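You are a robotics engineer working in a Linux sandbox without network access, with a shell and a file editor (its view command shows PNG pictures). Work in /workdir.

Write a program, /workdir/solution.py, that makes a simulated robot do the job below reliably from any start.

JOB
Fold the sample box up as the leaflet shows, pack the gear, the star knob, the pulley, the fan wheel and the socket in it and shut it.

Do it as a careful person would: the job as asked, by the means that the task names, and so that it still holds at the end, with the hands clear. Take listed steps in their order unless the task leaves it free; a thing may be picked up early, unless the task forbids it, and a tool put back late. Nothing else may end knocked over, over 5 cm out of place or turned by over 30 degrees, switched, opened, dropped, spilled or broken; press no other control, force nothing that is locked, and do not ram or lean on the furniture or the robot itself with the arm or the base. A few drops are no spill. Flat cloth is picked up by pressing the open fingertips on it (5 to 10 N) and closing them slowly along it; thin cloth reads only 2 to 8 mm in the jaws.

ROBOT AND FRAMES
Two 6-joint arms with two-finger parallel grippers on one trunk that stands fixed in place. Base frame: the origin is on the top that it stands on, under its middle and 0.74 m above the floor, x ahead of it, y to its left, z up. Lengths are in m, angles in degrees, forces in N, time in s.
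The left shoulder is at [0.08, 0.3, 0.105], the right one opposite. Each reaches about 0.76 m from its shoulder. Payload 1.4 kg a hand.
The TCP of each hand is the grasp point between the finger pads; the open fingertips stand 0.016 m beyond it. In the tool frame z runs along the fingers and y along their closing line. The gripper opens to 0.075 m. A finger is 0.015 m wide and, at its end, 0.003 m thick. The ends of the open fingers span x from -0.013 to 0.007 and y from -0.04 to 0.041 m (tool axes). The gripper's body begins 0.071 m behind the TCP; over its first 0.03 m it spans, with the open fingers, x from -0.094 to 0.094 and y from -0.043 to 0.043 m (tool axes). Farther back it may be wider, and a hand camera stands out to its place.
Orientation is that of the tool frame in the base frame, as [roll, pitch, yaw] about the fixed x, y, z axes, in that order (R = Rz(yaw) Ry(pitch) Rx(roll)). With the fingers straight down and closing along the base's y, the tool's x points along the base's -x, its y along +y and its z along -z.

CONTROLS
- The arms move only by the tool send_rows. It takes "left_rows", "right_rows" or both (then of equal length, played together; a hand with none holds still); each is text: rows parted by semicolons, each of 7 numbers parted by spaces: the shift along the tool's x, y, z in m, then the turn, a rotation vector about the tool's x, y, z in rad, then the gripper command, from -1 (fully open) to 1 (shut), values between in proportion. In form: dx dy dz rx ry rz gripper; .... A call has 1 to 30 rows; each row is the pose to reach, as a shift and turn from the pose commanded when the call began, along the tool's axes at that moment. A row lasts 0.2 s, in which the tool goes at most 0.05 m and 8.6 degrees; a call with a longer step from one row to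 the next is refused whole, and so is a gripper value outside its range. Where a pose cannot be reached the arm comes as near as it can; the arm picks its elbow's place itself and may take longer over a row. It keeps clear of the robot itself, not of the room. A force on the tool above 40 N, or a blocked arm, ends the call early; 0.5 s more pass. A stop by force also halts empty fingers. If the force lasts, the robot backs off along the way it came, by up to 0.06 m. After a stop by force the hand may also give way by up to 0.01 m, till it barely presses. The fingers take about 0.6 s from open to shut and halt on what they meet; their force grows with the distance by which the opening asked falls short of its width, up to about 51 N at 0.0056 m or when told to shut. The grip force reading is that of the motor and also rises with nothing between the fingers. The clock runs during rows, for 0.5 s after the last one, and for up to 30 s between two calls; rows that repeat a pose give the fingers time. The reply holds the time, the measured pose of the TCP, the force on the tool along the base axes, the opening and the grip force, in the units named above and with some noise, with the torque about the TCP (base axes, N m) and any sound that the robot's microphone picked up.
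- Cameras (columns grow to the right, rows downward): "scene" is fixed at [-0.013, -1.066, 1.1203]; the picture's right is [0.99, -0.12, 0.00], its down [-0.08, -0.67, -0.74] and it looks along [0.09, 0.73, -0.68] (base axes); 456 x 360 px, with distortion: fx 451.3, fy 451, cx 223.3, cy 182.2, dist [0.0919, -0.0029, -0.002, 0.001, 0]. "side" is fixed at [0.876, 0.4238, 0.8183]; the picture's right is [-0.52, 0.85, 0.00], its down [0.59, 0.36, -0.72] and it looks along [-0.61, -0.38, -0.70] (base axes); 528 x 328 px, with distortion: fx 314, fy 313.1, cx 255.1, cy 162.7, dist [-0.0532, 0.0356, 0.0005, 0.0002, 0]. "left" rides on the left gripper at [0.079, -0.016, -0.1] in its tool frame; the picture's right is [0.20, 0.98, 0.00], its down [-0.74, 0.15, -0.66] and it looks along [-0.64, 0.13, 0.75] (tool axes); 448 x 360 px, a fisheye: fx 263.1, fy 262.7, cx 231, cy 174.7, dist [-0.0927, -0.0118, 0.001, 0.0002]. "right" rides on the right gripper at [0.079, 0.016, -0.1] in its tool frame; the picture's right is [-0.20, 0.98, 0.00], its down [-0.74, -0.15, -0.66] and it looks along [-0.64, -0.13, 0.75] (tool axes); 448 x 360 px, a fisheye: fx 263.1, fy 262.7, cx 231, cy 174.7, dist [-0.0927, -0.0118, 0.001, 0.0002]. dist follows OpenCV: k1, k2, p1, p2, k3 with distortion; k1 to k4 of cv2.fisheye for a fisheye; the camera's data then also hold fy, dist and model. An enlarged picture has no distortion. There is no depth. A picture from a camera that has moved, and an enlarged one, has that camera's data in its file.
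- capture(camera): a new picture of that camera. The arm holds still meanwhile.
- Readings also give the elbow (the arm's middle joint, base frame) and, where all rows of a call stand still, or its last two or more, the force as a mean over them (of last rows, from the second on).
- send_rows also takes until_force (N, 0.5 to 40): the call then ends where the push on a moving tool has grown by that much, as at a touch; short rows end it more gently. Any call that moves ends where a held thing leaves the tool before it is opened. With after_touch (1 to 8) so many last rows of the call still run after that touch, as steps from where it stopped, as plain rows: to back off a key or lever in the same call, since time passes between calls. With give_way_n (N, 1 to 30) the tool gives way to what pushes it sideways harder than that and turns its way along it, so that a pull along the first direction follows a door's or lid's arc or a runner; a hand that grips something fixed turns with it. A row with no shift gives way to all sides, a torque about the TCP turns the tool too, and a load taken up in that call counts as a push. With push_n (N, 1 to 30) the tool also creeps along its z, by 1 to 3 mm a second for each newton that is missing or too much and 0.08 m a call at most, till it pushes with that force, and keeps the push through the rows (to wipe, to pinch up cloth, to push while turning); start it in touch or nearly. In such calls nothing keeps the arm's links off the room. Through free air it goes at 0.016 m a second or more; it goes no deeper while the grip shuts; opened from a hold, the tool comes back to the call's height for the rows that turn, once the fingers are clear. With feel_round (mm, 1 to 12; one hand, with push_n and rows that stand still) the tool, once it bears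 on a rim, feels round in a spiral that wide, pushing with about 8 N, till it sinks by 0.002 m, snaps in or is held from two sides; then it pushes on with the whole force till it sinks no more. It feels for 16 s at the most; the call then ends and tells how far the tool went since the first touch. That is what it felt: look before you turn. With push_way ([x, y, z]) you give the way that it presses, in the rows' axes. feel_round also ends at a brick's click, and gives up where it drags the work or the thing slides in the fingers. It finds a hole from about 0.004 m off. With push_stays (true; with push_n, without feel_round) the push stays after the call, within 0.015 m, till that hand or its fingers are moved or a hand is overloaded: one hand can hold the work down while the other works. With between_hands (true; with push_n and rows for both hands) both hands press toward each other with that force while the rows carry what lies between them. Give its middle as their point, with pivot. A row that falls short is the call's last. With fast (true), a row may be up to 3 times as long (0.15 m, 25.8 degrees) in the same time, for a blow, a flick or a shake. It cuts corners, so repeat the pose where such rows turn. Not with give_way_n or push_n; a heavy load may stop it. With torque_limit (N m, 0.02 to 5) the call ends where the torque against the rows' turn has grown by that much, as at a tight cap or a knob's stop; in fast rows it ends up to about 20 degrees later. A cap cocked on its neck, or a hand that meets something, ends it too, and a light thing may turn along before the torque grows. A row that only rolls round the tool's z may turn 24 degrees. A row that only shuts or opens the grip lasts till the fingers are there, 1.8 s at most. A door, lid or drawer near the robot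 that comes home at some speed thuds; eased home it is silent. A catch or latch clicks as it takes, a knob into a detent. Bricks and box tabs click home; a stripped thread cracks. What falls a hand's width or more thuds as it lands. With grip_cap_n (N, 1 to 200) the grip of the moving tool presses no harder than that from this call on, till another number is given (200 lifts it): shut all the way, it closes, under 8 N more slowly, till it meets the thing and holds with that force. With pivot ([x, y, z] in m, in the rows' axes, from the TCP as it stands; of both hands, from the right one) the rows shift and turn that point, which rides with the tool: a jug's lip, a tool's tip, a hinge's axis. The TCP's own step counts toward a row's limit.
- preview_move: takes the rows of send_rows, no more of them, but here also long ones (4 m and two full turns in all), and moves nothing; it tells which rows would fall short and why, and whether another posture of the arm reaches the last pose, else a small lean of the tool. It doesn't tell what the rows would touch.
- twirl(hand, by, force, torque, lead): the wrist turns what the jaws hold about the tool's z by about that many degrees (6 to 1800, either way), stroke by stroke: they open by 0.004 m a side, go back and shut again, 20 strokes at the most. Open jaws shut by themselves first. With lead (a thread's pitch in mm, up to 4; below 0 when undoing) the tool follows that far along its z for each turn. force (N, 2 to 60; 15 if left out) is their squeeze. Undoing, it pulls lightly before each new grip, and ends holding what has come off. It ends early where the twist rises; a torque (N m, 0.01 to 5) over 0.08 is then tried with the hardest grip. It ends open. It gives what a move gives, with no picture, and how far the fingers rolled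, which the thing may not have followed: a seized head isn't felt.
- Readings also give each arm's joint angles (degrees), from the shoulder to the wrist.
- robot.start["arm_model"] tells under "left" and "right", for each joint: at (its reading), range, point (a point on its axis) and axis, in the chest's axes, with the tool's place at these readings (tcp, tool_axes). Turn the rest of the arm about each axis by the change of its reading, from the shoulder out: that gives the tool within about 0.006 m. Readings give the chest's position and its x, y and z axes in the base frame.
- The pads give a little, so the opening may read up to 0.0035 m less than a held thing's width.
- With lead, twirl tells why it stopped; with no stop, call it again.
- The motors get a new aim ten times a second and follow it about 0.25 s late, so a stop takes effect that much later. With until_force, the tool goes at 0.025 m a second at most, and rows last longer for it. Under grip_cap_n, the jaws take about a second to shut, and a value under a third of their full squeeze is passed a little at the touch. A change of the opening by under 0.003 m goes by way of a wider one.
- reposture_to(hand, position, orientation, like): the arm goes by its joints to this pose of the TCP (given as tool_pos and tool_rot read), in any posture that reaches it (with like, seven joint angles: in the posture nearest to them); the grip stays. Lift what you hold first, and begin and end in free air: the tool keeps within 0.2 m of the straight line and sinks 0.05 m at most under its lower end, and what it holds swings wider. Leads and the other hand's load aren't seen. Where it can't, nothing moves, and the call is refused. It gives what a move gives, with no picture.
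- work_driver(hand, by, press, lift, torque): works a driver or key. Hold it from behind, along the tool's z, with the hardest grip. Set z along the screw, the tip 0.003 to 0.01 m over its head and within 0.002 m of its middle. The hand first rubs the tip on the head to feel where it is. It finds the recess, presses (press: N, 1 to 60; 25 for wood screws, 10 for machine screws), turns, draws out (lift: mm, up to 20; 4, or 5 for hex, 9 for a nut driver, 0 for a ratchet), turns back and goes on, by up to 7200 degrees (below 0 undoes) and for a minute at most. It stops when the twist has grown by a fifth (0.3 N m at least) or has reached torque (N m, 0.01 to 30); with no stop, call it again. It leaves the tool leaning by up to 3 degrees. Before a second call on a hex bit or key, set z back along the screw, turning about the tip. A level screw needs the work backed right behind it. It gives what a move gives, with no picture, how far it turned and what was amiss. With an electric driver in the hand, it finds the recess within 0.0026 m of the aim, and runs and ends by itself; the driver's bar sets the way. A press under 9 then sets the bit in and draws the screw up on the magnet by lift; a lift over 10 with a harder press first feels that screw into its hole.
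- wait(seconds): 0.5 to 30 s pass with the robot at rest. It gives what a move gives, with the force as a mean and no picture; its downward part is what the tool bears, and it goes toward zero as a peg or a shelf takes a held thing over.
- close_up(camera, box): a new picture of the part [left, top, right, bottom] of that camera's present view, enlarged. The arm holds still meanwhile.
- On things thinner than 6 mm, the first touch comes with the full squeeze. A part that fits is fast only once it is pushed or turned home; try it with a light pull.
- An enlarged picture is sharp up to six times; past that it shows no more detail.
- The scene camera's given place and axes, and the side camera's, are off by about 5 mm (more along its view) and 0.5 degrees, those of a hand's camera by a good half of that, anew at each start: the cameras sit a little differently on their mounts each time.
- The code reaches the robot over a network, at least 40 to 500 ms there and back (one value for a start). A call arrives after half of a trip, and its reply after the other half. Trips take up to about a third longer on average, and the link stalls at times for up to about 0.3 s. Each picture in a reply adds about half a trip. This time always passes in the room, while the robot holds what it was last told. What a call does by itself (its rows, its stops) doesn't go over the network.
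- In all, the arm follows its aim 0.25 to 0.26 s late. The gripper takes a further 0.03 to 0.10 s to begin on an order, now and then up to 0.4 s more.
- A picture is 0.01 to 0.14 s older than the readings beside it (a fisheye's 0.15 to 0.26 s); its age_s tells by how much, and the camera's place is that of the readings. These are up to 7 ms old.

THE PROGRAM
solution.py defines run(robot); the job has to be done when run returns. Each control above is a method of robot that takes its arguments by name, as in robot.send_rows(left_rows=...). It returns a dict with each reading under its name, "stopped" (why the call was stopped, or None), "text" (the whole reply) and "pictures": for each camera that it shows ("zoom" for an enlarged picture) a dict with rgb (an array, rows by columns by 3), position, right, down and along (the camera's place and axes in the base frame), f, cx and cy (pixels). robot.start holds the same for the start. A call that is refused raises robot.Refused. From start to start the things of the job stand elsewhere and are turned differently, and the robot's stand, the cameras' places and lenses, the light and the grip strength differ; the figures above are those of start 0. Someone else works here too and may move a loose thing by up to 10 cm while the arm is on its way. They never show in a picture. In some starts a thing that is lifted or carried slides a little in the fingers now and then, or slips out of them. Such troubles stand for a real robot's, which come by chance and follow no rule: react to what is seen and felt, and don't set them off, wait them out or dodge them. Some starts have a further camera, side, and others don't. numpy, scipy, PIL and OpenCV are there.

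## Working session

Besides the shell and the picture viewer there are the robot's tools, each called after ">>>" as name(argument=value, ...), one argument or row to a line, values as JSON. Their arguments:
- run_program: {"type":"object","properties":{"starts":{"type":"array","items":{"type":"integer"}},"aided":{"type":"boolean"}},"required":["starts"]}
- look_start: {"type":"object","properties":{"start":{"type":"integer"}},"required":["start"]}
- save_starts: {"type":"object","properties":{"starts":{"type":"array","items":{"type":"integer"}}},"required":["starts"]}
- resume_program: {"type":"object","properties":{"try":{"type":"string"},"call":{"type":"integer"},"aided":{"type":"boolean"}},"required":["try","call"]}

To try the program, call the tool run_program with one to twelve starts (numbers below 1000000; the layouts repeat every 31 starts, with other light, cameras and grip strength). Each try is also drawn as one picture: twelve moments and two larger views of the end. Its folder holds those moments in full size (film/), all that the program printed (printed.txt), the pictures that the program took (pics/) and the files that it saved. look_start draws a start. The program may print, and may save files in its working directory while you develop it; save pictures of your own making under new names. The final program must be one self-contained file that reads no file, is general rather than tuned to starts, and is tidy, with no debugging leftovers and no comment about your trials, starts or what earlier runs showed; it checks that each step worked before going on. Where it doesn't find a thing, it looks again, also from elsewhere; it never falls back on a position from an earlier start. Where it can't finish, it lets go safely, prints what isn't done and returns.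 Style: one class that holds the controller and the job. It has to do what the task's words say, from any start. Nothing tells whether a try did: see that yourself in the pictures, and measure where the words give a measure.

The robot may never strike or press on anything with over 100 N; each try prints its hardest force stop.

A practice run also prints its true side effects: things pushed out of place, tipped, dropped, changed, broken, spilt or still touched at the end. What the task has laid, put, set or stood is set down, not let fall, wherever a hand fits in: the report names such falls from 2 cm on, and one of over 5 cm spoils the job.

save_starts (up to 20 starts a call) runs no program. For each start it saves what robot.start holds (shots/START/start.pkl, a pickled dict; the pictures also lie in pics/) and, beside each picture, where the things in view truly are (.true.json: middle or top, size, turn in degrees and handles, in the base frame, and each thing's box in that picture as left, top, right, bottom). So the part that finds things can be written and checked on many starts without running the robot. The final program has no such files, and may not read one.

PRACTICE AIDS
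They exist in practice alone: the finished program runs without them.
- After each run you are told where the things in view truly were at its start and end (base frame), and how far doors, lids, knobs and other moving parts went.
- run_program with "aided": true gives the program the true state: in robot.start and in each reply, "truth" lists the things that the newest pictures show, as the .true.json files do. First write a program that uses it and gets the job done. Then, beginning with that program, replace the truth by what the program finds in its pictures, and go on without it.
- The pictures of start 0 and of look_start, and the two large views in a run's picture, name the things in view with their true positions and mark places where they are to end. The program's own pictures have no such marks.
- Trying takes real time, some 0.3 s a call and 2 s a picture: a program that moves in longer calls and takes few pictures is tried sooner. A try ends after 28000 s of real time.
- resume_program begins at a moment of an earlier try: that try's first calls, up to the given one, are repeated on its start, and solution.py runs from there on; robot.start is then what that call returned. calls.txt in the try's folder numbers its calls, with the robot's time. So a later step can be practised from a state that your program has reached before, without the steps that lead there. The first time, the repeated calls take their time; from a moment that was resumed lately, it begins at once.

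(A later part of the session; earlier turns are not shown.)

```bash
cd /workdir; ls; cat mk.sh; wc -l src/*
```

```text
__pycache__
bot.py
cal1.pkl
core.py
dev.py
devbot.py
edges.pkl
job.py
kin.py
m1.py
m2.py
mk.sh
mock.py
model.py
mont.py
pics
runs
shape.py
shots
solution.py
src
src_v1
start0
t1.py
t2.py
t3.py
t4.py
t5.py
t6.py
t7.py
t8.py
truthgeo.py
v
vis.py
cd /workdir; cat src/[a-z]_*.py > core.py
  319 src/a_geo.py
  304 src/b_see.py
  316 src/c_ctl.py
  172 src/d_look.py
  329 src/e_fold.py
   82 src/f_pack.py
  150 src/g_job.py
 1672 total
```

```bash
cd /workdir; cat src/a_geo.py
```

```text
"""Fold a roll-end mailer box, pack five parts in it and shut it.

Lengths are in mm, angles in degrees (joint angles in rad), forces in N. A hand's pose is that of its
fingertips. The box frame lies under the middle of the box's floor, with y toward the lid and z up.
"""
from collections import namedtuple
from copy import copy
from itertools import product

import cv2
import numpy as np
from scipy.ndimage import gaussian_filter, map_coordinates, maximum_filter
from scipy.optimize import least_squares
from scipy.spatial.distance import cdist

X, Y, Z = np.eye(3)


# ---------------------------------------------------------------- poses

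def unit(v):
    v = np.asarray(v, float)
    return v / np.linalg.norm(v, axis=-1, keepdims=True)


def cross(a, b):
    return np.array([a[1] * b[2] - a[2] * b[1], a[2] * b[0] - a[0] * b[2], a[0] * b[1] - a[1] * b[0]], float)


def sin(degrees):
    return np.sin(np.radians(degrees))


def cos(degrees):
    return np.cos(np.radians(degrees))


def heading(degrees):
    return np.array([cos(degrees), sin(degrees), 0.0])


def bearing(v):
    return np.degrees(np.arctan2(v[1], v[0]))


def leaning(toward, lean):
    """The direction that leans from straight down toward a bearing."""
    return heading(toward) * sin(lean) - Z * cos(lean)


def spin(axis, radians):
    """Rotation matrices about coordinate axis 0, 1 or 2."""
    i, j = (axis + 1) % 3, (axis + 2) % 3
    R = np.zeros(np.shape(radians) + (3, 3))
    R[..., axis, axis] = 1
    R[..., i, i] = R[..., j, j] = np.cos(radians)
    R[..., j, i] = np.sin(radians)
    R[..., i, j] = -R[..., j, i]
    return R


def from_rotvec(v):
    return cv2.Rodrigues(np.array(v, float))[0]


def to_rotvec(R):
    return cv2.Rodrigues(np.array(R, float))[0].ravel()


def pose(R=np.eye(3), p=(0, 0, 0)):
    T = np.zeros(np.shape(R)[:-2] + (4, 4))
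    T[..., :3, :3], T[..., :3, 3], T[..., 3, 3] = R, p, 1
    return T


def flat_pose(x, y, yaw):
    return pose(spin(2, np.radians(yaw)), (x, y, 0))


def nudge(v):
    """The pose made of a shift and a rotation vector."""
    return pose(from_rotvec(v[3:]), v[:3])


def tool(p, z=-Z, x=X):
    """A hand's pose: fingertips at p, fingers along z, the camera's side toward x."""
    z = unit(z)
    x = unit(x - z * (x @ z))
    return pose(np.array([x, cross(z, x), z]).T, p)


def ray(angle):
    """A direction in the box's long section: 0 is toward its front, 90 is up."""
    return Z * sin(angle) - Y * cos(angle)


def shifted(T, d):
    return pose(T[:3, :3], T[:3, 3] + d)


def apply(T, points):
    return np.asarray(points, float) @ T[:3, :3].T + T[:3, 3]


def blend(A, B, t):
    return pose(A[:3, :3] @ from_rotvec(t * to_rotvec(A[:3, :3].T @ B[:3, :3])), A[:3, 3] + t * (B[:3, 3] - A[:3, 3]))


def apart(A, B):
    """Distance and angle between two poses."""
    return np.linalg.norm(A[:3, 3] - B[:3, 3]), np.degrees(np.linalg.norm(to_rotvec(A[:3, :3].T @ B[:3, :3])))


inv = np.linalg.inv


# ---------------------------------------------------------------- the arms

HANDS = ('left', 'right')
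OTHER = {'left': 'right', 'right': 'left'}
SIGN = {'left': 1, 'right': -1}
FOOT = {hand: np.array([60.0, 300.0 * sign, 0.0]) for hand, sign in SIGN.items()}
LIMITS = np.radians([[-148, 173], [-88, 118], [26, 175], [-88, 88], [2, 178], [-118, 118]])
STIFFNESS = np.array([100, 270, 270, 20, 20, 15]) * 1000.0
SHOULDER = np.array([20, 0, 105.2])
UPPER_ARM, FOREARM, BEND, WRIST_LINK = 264.0, np.hypot(245, 60), np.arctan2(60, 245), 74.0
WRIST = np.array([-44.1, 0, -182.3])
FLIP = np.diag([-1.0, 1, -1])
TIP_TO_TCP = pose(p=(0, 0, -16))
OPEN = 75.0


def ball_row(link, first, last, count):
    return [(link, *ball) for ball in np.linspace(first, last, count)]


# Balls (link, x, y, z, radius) that cover upper arm, forearm, wrist and hand, without the fingers.
BALLS = np.array(
    ball_row(0, (0, 0, 0, 45), (264, 0, 0, 45), 2) + ball_row(0, (50, 0, 0, 33), (215, 0, 0, 33), 5)
    + ball_row(1, (50, 0, 60, 44), (245, 0, 60, 46), 2) + ball_row(1, (90, 0, 60, 36), (210, 0, 60, 36), 4)
    + [(2, 0, 0, 0, 42), (2, 42, 0, 0, 38), (2, 70, 0, 0, 41), (2, 42, 0, 42, 30)]
    + ball_row(3, (-44, 0, -150, 33), (-44, 0, -105, 33), 3) + [(3, -85, 0, -105, 20)]
    + [(3, x, y, -85, 18) for x in (-82, -56, -30, -6) for y in (-32, 0, 32)]
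    + ball_row(3, (5, 0, -122, 9), (60, 0, -122, 9), 5) + [(3, 82, 0, -120, 22)])
RADII = BALLS[:, 4]
POST = np.array([(42 if z < 110 else 28) * heading(a) + z * Z for a in range(-90, 91, 60) for z in range(10, 300, 32)])
FIXED_BALLS = np.array([(0, 0, z, 45 if z < 50 else 22) for z in range(10, 800, 22)]
                       + [(*FOOT[hand][:2], z, 48) for hand in HANDS for z in (25, 65)])
FINGER_BALLS = np.array([(0, 1, -5, 8), (-5, 2, -16, 13), (-13, 4, -31, 20), (-20, 8, -52, 26), (-55, 12, -66, 22)])
FINGER_CORNERS = np.array([(x, y * side, z) for x, y, z in ((6, 2, 0), (-6, 2, 0), (7, 6.5, -30), (-34, 3, -30)) for side in (1, -1)])


def link_poses(hand, q):
    """Poses of upper arm, forearm, wrist and fingertips for joint angles q (..., 6)."""
    q1, q2, q3, q4, q5, q6 = np.moveaxis(q, -1, 0)
    swing = spin(2, -SIGN[hand] * q1)

    def along(pitch, length):
        return (swing @ spin(1, pitch))[..., 2] * length

    shoulder = FOOT[hand] + swing @ SHOULDER
    elbow = shoulder + along(q2, UPPER_ARM)
    wrist = elbow + along(q2 + q3 - BEND, FOREARM) + along(q2 + q3 + q4, WRIST_LINK)
    pitched = swing @ spin(1, q2 + q3 + q4 - np.pi)
    R = pitched @ spin(0, SIGN[hand] * (q5 - np.pi / 2)) @ spin(2, SIGN[hand] * q6) @ FLIP
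    return np.stack([pose(swing @ spin(1, q2 - np.pi / 2), shoulder), pose(swing @ spin(1, q2 + q3 - np.pi / 2), elbow),
                     pose(pitched, wrist), pose(R, wrist - R @ WRIST)], -3)


def forward(hand, q):
    return link_poses(hand, q)[..., 3, :, :]


def inverse(hand, T):
    """Joint angles for fingertip poses T (..., 4, 4); out of reach, the elbow is straighter than its limit."""
    x, y, z = np.moveaxis(T[..., :3, :3] @ WRIST + T[..., :3, 3] - FOOT[hand], -1, 0)
    swing = np.arctan2(y, x)
    M = spin(2, -swing) @ T[..., :3, :3] @ FLIP
    pitch = (np.arctan2(M[..., 0, 2], M[..., 2, 2]) + 1.4 * np.pi) % (2 * np.pi) - 0.4 * np.pi
    out = np.hypot(x, y) - WRIST_LINK * np.sin(pitch) - SHOULDER[0]
    up = z - WRIST_LINK * np.cos(pitch) - SHOULDER[2]
    stretch = (out ** 2 + up ** 2 - UPPER_ARM ** 2 - FOREARM ** 2) / (2 * UPPER_ARM * FOREARM)
    elbow = np.arccos(np.clip(stretch, -1, 1))
    q2 = np.arctan2(out, up) - np.arctan2(FOREARM * np.sin(elbow), UPPER_ARM + FOREARM * np.cos(elbow))
    q3 = elbow + BEND
    return np.stack([-SIGN[hand] * swing, q2, q3, pitch - q2 - q3,
                     np.pi / 2 - SIGN[hand] * np.arcsin(np.clip(M[..., 1, 2], -1, 1)),
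                     SIGN[hand] * np.arctan2(M[..., 1, 0], M[..., 1, 1])], -1)


def joint_room(q):
    return np.minimum(q - LIMITS[:, 0], LIMITS[:, 1] - q).min(-1)


def give(hand, q, force):
    """How far the soft joints give when the fingertips exert this force."""
    tips = forward(hand, q + np.vstack([np.zeros(6), 1e-4 * np.eye(6)]))[:, :3, 3]
    return (tips[1:] - tips[0]) @ force / 1e-4 / STIFFNESS


def ball_centres(hand, q):
    links = link_poses(hand, q)[..., BALLS[:, 0].astype(int), :3, :]
    return (links[..., :3] @ BALLS[:, 1:4, None])[..., 0] + links[..., 3]


def ball_gap(many, others):
    """Least gap between each set of balls in many (..., balls, 3) and all the sets in others."""
    others = others.reshape(-1, 3)
    gaps = cdist(many.reshape(-1, 3), others) - np.tile(RADII, len(others) // len(RADII))
    return (gaps.min(1).reshape(many.shape[:-1]) - RADII).min(-1)


def own_gap(balls):
    """Least gap between an arm's hand and its upper arm, for each set of balls."""
    hand, upper = BALLS[:, 0] == 3, BALLS[:, 0] == 0
    distance = np.linalg.norm(balls[:, hand, None] - balls[:, None, upper], axis=-1)
    return (distance - RADII[hand, None] - RADII[upper]).min((1, 2))


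def hand_gap(T, width, points):
    """Least gap between the points and the fingers and palm, for each pose in T (n, 4, 4)."""
    x, y, z = np.moveaxis((points - T[:, None, :3, 3]) @ T[:, :3, :3], -1, 0)
    half = np.reshape(width, (-1, 1)) / 2
    y = np.abs(y) - half
    finger = [z, -z - 75, x - 7, (-x - np.interp(-z, [0, 50, 68], [7, 55, 97])) * 0.74,
              y - np.interp(-z, [0, 28, 50, 72], [2.5, 6.5, 17, 27]), -y - 9 * (half < 2)]
    palm = [z + 70, -z - 112, x - 9, -x - 100, y - np.maximum(30, 47 - half)]
    return np.minimum(np.max(finger, 0), np.max(palm, 0)).min(-1)


# ---------------------------------------------------------------- the box

CARD = 3.0
Panel = namedtuple('Panel', 'parent hinge out outline')


def panel(parent, hinge, out, outline, side=0):
    """A panel in the flat blank. With side -1 or 1 it is a left or right one, else outline is its right half."""
    if not side:
        outline = outline + [(-x, y) for x, y in outline[::-1]]
    mirror = np.array([side or 1, 1, 1])
    outline = np.array([(x, y, CARD / 2) for x, y in outline])[::side or 1]
    return Panel(parent, mirror * (*hinge, CARD / 2), mirror * (*out, 0.0), mirror * outline)


PANELS = {
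    'floor': panel(None, (0, 76.5), (0, -1), [(86.5, -76.5), (86.5, 76.5)]),
    'front wall': panel('floor', (0, -76.5), (0, -1), [(86.5, -121.7), (86.5, -76.5)]),
    'wall top': panel('front wall', (0, -121.7), (0, -1), [(83.5, -128.4), (83.5, -121.7)]),
    'inner wall': panel('wall top', (0, -128.4), (0, -1),
                        [(33, -170.5), (34, -173.5), (65, -173.5), (66, -170.5), (81.5, -170.5), (83.5, -128.4)]),
    'back wall': panel('floor', (0, 76.5), (0, 1), [(86.5, 76.5), (86.5, 121.6)]),
    'lid': panel('back wall', (0, 121.6), (0, 1), [(82, 121.6), (82, 264.5)]),
    'lid flap': panel('lid', (0, 264.5), (0, 1), [(78, 264.5), (65, 300.5)]),
}
for _name, _side in (('left', -1), ('right', 1)):
    PANELS[f'{_name} side'] = panel(
        'floor', (86.5, 0), (1, 0), [(86.5, -73.2), (132, -73.2), (132, 73.2), (86.5, 73.2)], _side)
    PANELS[f'{_name} front ear'] = panel(
        f'{_name} side', (110, -73.2), (0, -1),
        [(89.5, -73.2), (90, -131), (120, -131), (130.5, -112.5), (130.5, -73.2)], _side)
    PANELS[f'{_name} back ear'] = panel(
        f'{_name} side', (110, 73.2), (0, 1),
        [(130.5, 73.2), (130, 106.5), (119.5, 124.7), (89.5, 124.7), (89.5, 73.2)], _side)
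    PANELS[f'{_name} lid wing'] = panel(
        'lid', (82, 204), (1, 0),
        [(82, 127), (92, 129.5), (101, 137), (110, 149.5), (118.5, 166.5), (118.5, 242), (82, 256.5)], _side)


TRAY = ['left side', 'right side', 'left front ear', 'right front ear', 'front wall', 'wall top', 'inner wall']
LIFTED = 12

# Where each part goes in the box.
SPOTS = {'gear': (-46, 33), 'star knob': (46, 33), 'pulley': (-46, -29), 'fan wheel': (46, -29), 'socket': (0, 2)}
PART_HEIGHT, BOARD_HEIGHT = 18.0, 8.0


def panel_poses(folds):
    """How each panel has moved from its place in the flat blank. The floor's angle is its tilt about its rear edge."""
    poses = {}
    for name, p in PANELS.items():
        R = from_rotvec(cross(p.out, Z) * np.radians(folds[name]))
        poses[name] = poses.get(p.parent, np.eye(4)) @ pose(R, p.hinge - R @ p.hinge)
    return poses


def reach_of(name):
    """How far a panel extends from its crease."""
    p = PANELS[name]
    return ((p.outline - p.hinge) @ p.out).max()


def family(name):
    """A panel and all that hang on it."""
    return [name] + [n for child, p in PANELS.items() if p.parent == name for n in family(child)]


def dots_on(outline):
    """Points all over a panel."""
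    rim = [np.linspace(a, b, int(np.linalg.norm(b - a) / 9) + 1, endpoint=False)
           for a, b in zip(outline, np.roll(outline, -1, 0))]
    (x0, y0, _), (x1, y1, _) = outline.min(0), outline.max(0)
    inside = [(x, y, CARD / 2) for x, y in product(np.arange(x0, x1, 16), np.arange(y0, y1, 16))
              if cv2.pointPolygonTest(outline[:, :2].astype(np.float32), (x, y), True) > 5]
    return np.vstack(rim + inside)


DOTS = {name: dots_on(p.outline) for name, p in PANELS.items()}


def crease_moment(name, angle):
    """The moment (N mm) with which a crease resists being folded this far for the first time."""
    stiffness = 68 if name.endswith('ear') else 210 if name.endswith('wing') else 130 if name.endswith('flap') else 250
    return stiffness * np.radians(0.4 * angle + 7)


def sprung_back(angle):
    """Where a panel comes to rest after it was folded this far."""
    return 0.62 * (angle - 12)
```

```bash
cd /workdir; cat src/b_see.py
```

```text
# ---------------------------------------------------------------- seeing

View = namedtuple('View', 'picture pose colour card shade range')
Part = namedtuple('Part', 'place yaw')
Edges = namedtuple('Edges', 'points across owner outer')

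NAMES = list(PANELS)
PLAN_CORNER = np.array([-140, -180])


def blank_plan():
    """The flat blank, a pixel a millimetre, with each panel's number."""
    plan = np.full((490, 280), 255, np.uint8)
    for number, p in enumerate(PANELS.values()):
        cv2.fillPoly(plan, [np.int32(np.round(p.outline[:, :2] - PLAN_CORNER))], number)
    return plan


def blank_rims():
    """Points along the panels' edges in the flat blank: rows of place, outward direction and panel number."""
    rows = []
    for number, p in enumerate(PANELS.values()):
        for a, b in zip(p.outline, np.roll(p.outline, -1, 0)):
            count = int(np.linalg.norm(b - a) / 6)
            rows += [(*(a + (b - a) * (k + 0.5) / count), *cross(unit(b - a), Z), number) for k in range(count)]
    return np.array(rows)


PLAN, RIMS = blank_plan(), blank_rims()
SWINGS = np.array([[other in family(name) and not (name == 'floor' and other in family('back wall')) for name in NAMES]
                   for other in NAMES])


def camera_pose(picture):
    axes = np.array([picture[axis] for axis in ('right', 'down', 'along')], float).T
    return pose(from_rotvec(to_rotvec(axes)), np.multiply(picture['position'], 1000))


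def grey_of(rgb):
    """The logarithmic colour cast of a picture that is mostly grey."""
    logs = np.log(cv2.GaussianBlur(np.float32(rgb), (0, 0), 1) + 4).reshape(-1, 3)
    cast = logs - logs.mean(1, keepdims=True)
    return np.median(cast[(logs[:, 1] > np.median(logs[:, 1])) & (np.abs(cast[:, 0] - cast[:, 2]) < 0.4)], 0)


def ramp(values, low, high):
    return np.clip((values - low) / (high - low), 0, 1)


def make_view(picture, camera, grey, robot_balls):
    """A picture with its colours, its card-coloured parts and, for each pixel, how far one can see past the robot."""
    colour = np.log(cv2.GaussianBlur(np.float32(picture['rgb']), (0, 0), 0.8) + 4) - np.float32(grey)
    warmth, redness = colour[..., 0] - colour[..., 2], colour[..., 0] - colour[..., 1]
    card = ramp(warmth, 0.13, 0.40) * ramp(redness - 0.6 * warmth, 0.12, 0.02) * ramp(redness, -0.05, 0.03)
    view = View(picture, camera, colour, card, colour[..., :2].mean(-1), np.zeros_like(card))
    view.range[4:-4, 4:-4] = np.inf
    rows, columns = np.indices(card.shape)
    view.range[np.hypot(columns - picture['cx'], rows - picture['cy']) > 0.9 * picture['f']] = 0
    distance = np.linalg.norm(robot_balls[:, :3] - camera[:3, 3], axis=1)
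    for (u, v), far, radius in zip(pixels(view, robot_balls[:, :3]), distance, robot_balls[:, 3]):
        size = 1.08 * picture['f'] * radius / far
        if far > radius + 30:
            part = np.s_[max(0, int(v - size)):max(0, int(v + size) + 1), max(0, int(u - size)):max(0, int(u + size) + 1)]
            covered = np.hypot(columns[part] - u, rows[part] - v) < size
            view.range[part][covered] = np.minimum(view.range[part][covered], far - radius / 2)
    return view


def pixels(view, points):
    """Where points of the base frame show in a view."""
    lens = view.picture
    x, y, z = np.moveaxis(apply(inv(view.pose), points), -1, 0)
    k = lens.get('dist', np.zeros(5))
    if lens.get('model') == 'fisheye':
        radius = np.hypot(x, y) + 1e-9
        angle = np.arctan2(radius, z)
        scale = angle * np.polyval([*k[::-1], 1], np.minimum(angle, 1.1) ** 2) / radius
        x, y = x * scale, y * scale
    else:
        x, y = x / np.maximum(z, 1), y / np.maximum(z, 1)
        square = np.minimum(x * x + y * y, 1.2)
        scale = np.polyval([k[4], k[1], k[0], 1], square) + 2 * (k[2] * y + k[3] * x)
        x, y = x * scale + k[3] * square, y * scale + k[2] * square
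    return np.stack([lens['cx'] + lens['f'] * x, lens['cy'] + lens.get('fy', lens['f']) * y], -1)


def lookup(image, uv):
    """The image's values at pixel positions; NaN outside it."""
    return map_coordinates(image, [uv[..., 1], uv[..., 0]], order=1, cval=np.nan)


def in_sight(view, points):
    """Which points lie in the picture and are not hidden by the robot."""
    uv = pixels(view, points)
    return np.linalg.norm(points - view.pose[:3, 3], axis=-1) < map_coordinates(view.range, [uv[..., 1], uv[..., 0]], order=0)


def ground_grid(middle, radius, spacing, height=0.0):
    """A square of points on a level plane; the first index runs along x."""
    span = np.arange(-radius, radius, spacing)
    return np.stack(np.meshgrid(middle[0] + span, middle[1] + span, [height], indexing='ij'), -1)[:, :, 0]


def seen(view, image, points):
    """An image's values at points of the base frame; NaN where they are out of sight."""
    return np.where(in_sight(view, points), lookup(image, pixels(view, points)), np.nan)


def card_depth(poses, eye, points):
    """How far behind each point its line of sight first meets the card; infinite if it doesn't."""
    eyes = np.einsum('kji,kj->ki', poses[:, :3, :3], eye - poses[:, :3, 3])[:, None]
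    rays = unit(points - eye) @ poses[:, :3, :3]
    length = (CARD / 2 - eyes[..., 2]) / (rays[..., 2] + 1e-9)
    spots = eyes[..., :2] + length[..., None] * rays[..., :2] - PLAN_CORNER
    column, row = np.moveaxis(np.clip(spots + 0.5, 0, np.array(PLAN.shape[::-1]) - 1).astype(int), -1, 0)
    hit = (PLAN[row, column] == np.arange(len(poses))[:, None]) & (length > 0)
    return np.where(hit, length, np.inf).min(0) - np.linalg.norm(points - eye, axis=1)


def placed(box, folds):
    """All panels' poses in the base frame."""
    return box @ np.array(list(panel_poses(folds).values()))


def visible_edges(view, poses, names=NAMES):
    """The card's edges that a view should show: outer ones against the background, the others against card behind."""
    rims = RIMS[np.isin(RIMS[:, 6], [NAMES.index(name) for name in names])]
    owner, eye = rims[:, 6].astype(int), view.pose[:3, 3]
    R = poses[owner, :3, :3]
    points, outward = (R @ rims[:, :3, None])[..., 0] + poses[owner, :3, 3], (R @ rims[:, 3:6, None])[..., 0]
    across = np.cross(unit(points - eye), np.cross(R[..., 2], outward))
    endwise = np.linalg.norm(across, axis=1) < 0.3
    across = unit(across) * np.where((across * outward).sum(1) < 0, -1, 1)[:, None]
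    points = points + across * CARD / 2 * np.abs((across * R[..., 2]).sum(1, keepdims=True))
    behind = card_depth(poses, eye, points + 4 * across)
    keep = ~endwise & (behind > 9) & (card_depth(poses, eye, points - 2 * across) > -7) & in_sight(view, points)
    return Edges(points[keep], across[keep], owner[keep], np.isinf(behind[keep]))


def find_edges(view, edges, reach):
    """How far from where it is expected each edge shows, within reach, and how clearly (0 to 1)."""
    uv = pixels(view, edges.points)
    step = pixels(view, edges.points + edges.across) - uv
    spacing = max(0.5, 0.5 / np.median(np.linalg.norm(step, axis=1))) if len(uv) else 1
    offsets = np.arange(-int(reach / spacing) - 5, int(reach / spacing) + 6) * spacing
    line = uv[:, None] + offsets[:, None] * step[:, None]
    card, shade = lookup(view.card, line), lookup(view.shade, line)
    inner = np.abs(shade[:, :-6] - shade[:, 6:]) / 0.5 * np.minimum(card[:, :-6], card[:, 6:])
    contrast = np.nan_to_num(np.where(edges.outer[:, None], card[:, :-6] - card[:, 6:], inner))
    contrast = (contrast[:, :-2] + 2 * contrast[:, 1:-1] + contrast[:, 2:]) / 4
    offsets = offsets[4:-4]
    peak = 1 + (np.minimum(contrast, 0.8 + contrast / 5) * (1 - 0.3 * np.abs(offsets) / offsets[-1]))[:, 1:-1].argmax(1)
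    before, at, after = (contrast[np.arange(len(peak)), peak + k] for k in (-1, 0, 1))
    between = np.clip((after - before) / 2 / np.maximum(2 * at - before - after, 1e-3), -1, 1)
    return offsets[peak] + between * spacing, ramp(at, 0.15, 0.55)


def robust_step(jacobian, misses, weights, prior, pull, scale):
    """A least-squares step that heeds outliers little, and its information matrix."""
    step = np.zeros(len(prior))
    for _ in range(4):
        trust = weights / (1 + ((misses - jacobian @ step) / scale) ** 2) ** 2
        information = jacobian.T @ (jacobian * trust[:, None])
        step = np.linalg.solve(information + np.diag(prior ** -2.0), jacobian.T @ (trust * misses) + pull / prior ** 2)
    return step, information


def fit_camera(view, blank):
    """The pose in space at which the flat blank fits a view, how sure that is, and how many edge points fit."""
    for reach in (16, 12, 9, 6, 4, 3, 3):
        edges = visible_edges(view, placed(blank, dict.fromkeys(PANELS, 0.0)))
        misses, clear = find_edges(view, edges, reach)
        points, across = apply(inv(blank), edges.points), edges.across @ blank[:3, :3]
        step, information = robust_step(np.c_[across, np.cross(points, across)], misses, clear * edges.outer,
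                                        np.repeat([30, 0.15], 3) / reach, np.zeros(6), max(0.8, reach / 3))
        blank = blank @ nudge(step)
    return blank, information, (clear * edges.outer * (np.abs(misses) < 1.5)).sum()


def fit_box(views, box, folds, slack, reaches=(9, 6, 4, 3)):
    """The box's pose and folds that fit the views, each fold within about its slack, and the share of outline that fits."""
    folds, moved_by = dict(folds), np.zeros(3 + len(NAMES))
    prior = np.array([15, 15, 6] + [slack[name] for name in NAMES])
    for reach in reaches:
        poses = placed(box, folds)
        found = [(edges := visible_edges(view, poses)) + find_edges(view, edges, reach) for view in views]
        points, across, owner, outer, misses, clear = (np.concatenate(column) for column in zip(*found))
        hinges = np.array([apply(T, p.hinge) for T, p in zip(poses, PANELS.values())])
        axes = np.array([T[:3, :3] @ cross(p.out, Z) for T, p in zip(poses, PANELS.values())])
        swings = (np.cross(points[:, None] - hinges, across[:, None]) * axes).sum(-1) * SWINGS[owner]
        turns = np.radians(np.c_[np.cross(points - box[:3, 3], across)[:, 2], swings])
        step, _ = robust_step(np.c_[across[:, :2], turns], misses, clear * np.where(outer, 0.5, 0.15), prior, -moved_by,
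                              max(1.2, reach / 2.5))
        moved_by += step
        box = flat_pose(*(box[:2, 3] + step[:2]), bearing(box[:, 0]) + step[2])
        folds = {name: angle + change for (name, angle), change in zip(folds.items(), step[3:])}
        folds['back wall'] += step[3]
    return box, folds, (clear * (np.abs(misses) < 2.2))[outer].sum() / (outer.sum() + 10)


def evidence(views, box, folds, names):
    """How well the views bear out these panels' places: above 0 speaks for them."""
    poses, total = placed(box, folds), 0
    dots = np.vstack([apply(poses[NAMES.index(name)], DOTS[name][::2]) for name in names])
    for view in views:
        edges = visible_edges(view, poses, names)
        total += ((find_edges(view, edges, 1.5)[1] - 0.35) * np.where(edges.outer, 1, 0.6)).sum()
        total -= np.nansum(1 - seen(view, view.card, dots)) / 2
    return total


def likely_poses(views, folds, middle, radius, yaws):
    """Poses around a middle at which the box would cover the most card in the views, best first."""
    poses = panel_poses(folds)
    dots = np.vstack([apply(poses[name], DOTS[name][::6]) for name in PANELS])
    grid, count, scores = ground_grid(middle, radius + 400, 4), int(radius / 2), 0
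    for view in views:
        ground = np.nan_to_num(seen(view, view.card, grid) - 0.5)
        eye, sums = view.pose[:3, 3], []
        for yaw in yaws:
            points = apply(flat_pose(*middle[:2], yaw), dots)
            shadows = eye + (points - eye) * eye[2] / (eye[2] - points[:, 2:])
            cells = np.clip((shadows[:, :2] - middle[:2] + 402) / 4, 0, len(grid) - count).astype(int)
            sums.append(sum(ground[i:i + count, j:j + count] for i, j in cells))
        scores = scores + np.array(sums)
    peaks = np.argwhere(scores == maximum_filter(scores, (3, 7, 7)))
    return [flat_pose(middle[0] - radius + 4 * i, middle[1] - radius + 4 * j, yaws[k])
            for k, i, j in sorted(peaks, key=lambda peak: -scores[tuple(peak)])[:4]]


def find_table_edge(views, box):
    """The outward direction of the table's edge in front of the box, and its distance from the robot."""
    bearings, distances = bearing(-box[:, 1]) + np.arange(-50, 51), np.arange(80, 400, 2.0)
    grid = ground_grid(box[:3, 3], 450, 2)
    shades = [np.where(np.abs(seen(view, view.colour[..., 0] - view.colour[..., 2], grid)) < 0.22,
                       seen(view, view.shade, grid), np.nan) for view in views]
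    scores = np.zeros((len(bearings), len(distances)))
    for row, angle in zip(scores, bearings):
        lines = distances[:, None, None] * heading(angle) + np.arange(-350, 350, 5)[:, None] * heading(angle + 90)
        i, j = np.moveaxis(np.clip(lines[..., :2] / 2 + 225.5, 0, 449).astype(int), -1, 0)
        for shade in shades:
            cut = shade[i, j]
            row[2:-2] += np.clip(np.nan_to_num(cut[:-4] - cut[4:]), -0.1, 0.25).sum(1)
    i, j = np.unravel_index(gaussian_filter(scores, (0.5, 1)).argmax(), scores.shape)
    return heading(bearings[i]), distances[j] + heading(bearings[i]) @ box[:3, 3]


def find_board(views):
    """The corners of the green board, or None."""
    grid = ground_grid((330, 100), 600, 3, BOARD_HEIGHT)
    greens = [seen(view, np.float32(view.colour[..., 1] - view.colour[..., ::2].max(-1) > 0.06)
                   * (view.colour[..., 1] - view.colour[..., 0] > 0.22), grid) for view in views]
    green = cv2.morphologyEx(np.uint8(mean_of(greens) > 0.5), cv2.MORPH_OPEN, np.ones((3, 3)))
    count, labels, stats, _ = cv2.connectedComponentsWithStats(cv2.dilate(green, np.ones((9, 9))))
    if count < 2 or stats[1:, 4].max() < 1500:
        return None
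    points = grid[(labels == 1 + stats[1:, 4].argmax()) & (green > 0)]
    return cv2.boxPoints(cv2.minAreaRect(np.float32(points[:, :2])))


def mean_of(images):
    """The mean of the images where they have values; 0 where none has."""
    return np.nansum(images, 0) / np.maximum(1, np.isfinite(images).sum(0))


def likeness(view, name):
    """An image that is higher by about 1 on a part than around it."""
    red, green, blue = np.moveaxis(view.colour, -1, 0)
    tint = np.ptp(view.colour, axis=-1)
    if name == 'gear':
        return 1.4 * view.shade - tint
    if name == 'star knob':
        return -0.7 * view.shade - 1.5 * tint
    if name == 'pulley':
        return ramp(red - green, 0.33, 0.45) * ramp(green - blue, 0.2, 0.3)
    if name == 'socket':
        return ramp(red - green, 0.4, 0.75) * ramp(green - blue, 0.35, 0.2)
    return ramp(blue - green, 0.15, 0.35)


def find_part(views, name, middle, radius, spacing):
    """The likeliest place of a part near a middle (at its height), the bearing of its length, and how clearly it shows."""
    grid = ground_grid(middle, radius + 40, spacing, middle[2] + PART_HEIGHT * (0.4 if name in ('gear', 'star knob') else 0.5))
    images, scores = [seen(view, likeness(view, name), grid) for view in views], []

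    def patch_mean(image, size):
        disc = cv2.getStructuringElement(cv2.MORPH_ELLIPSE, (2 * round(size / spacing) + 1,) * 2).astype(np.float32)
        total, count = (cv2.filter2D(np.float32(part), -1, disc, borderType=cv2.BORDER_CONSTANT)
                        for part in (np.nan_to_num(image), np.isfinite(image)))
        return np.where(count > 0.8 * disc.sum(), total / np.maximum(count, 1), np.nan)

    for image in images:
        ring = [np.roll(patch_mean(image, 5), np.int32(np.round(30 / spacing * heading(a)[:2])), (0, 1)) for a in range(0, 360, 45)]
        ring = np.sort(np.nan_to_num(ring, nan=-np.inf), 0)
        scores.append(np.where(np.isfinite(ring[2]), patch_mean(image, 19) - ring[-2], np.nan))
    score = mean_of(scores) * (np.hypot(*np.moveaxis(grid - middle, -1, 0)[:2]) < radius)
    top = grid[np.unravel_index(score.argmax(), score.shape)]
    near = np.linalg.norm(grid - top, axis=-1) < 29
    image = mean_of(images)[near]
    weights = ramp(image, *np.percentile(image, (25, 75)) + (0, 1e-6)) > 0.5
    points = grid[near][weights | ~weights.any()][:, :2]
    return Part(np.r_[points.mean(0), middle[2]], bearing(np.linalg.eigh(np.cov(points.T))[1][:, 1])), score.max()
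```

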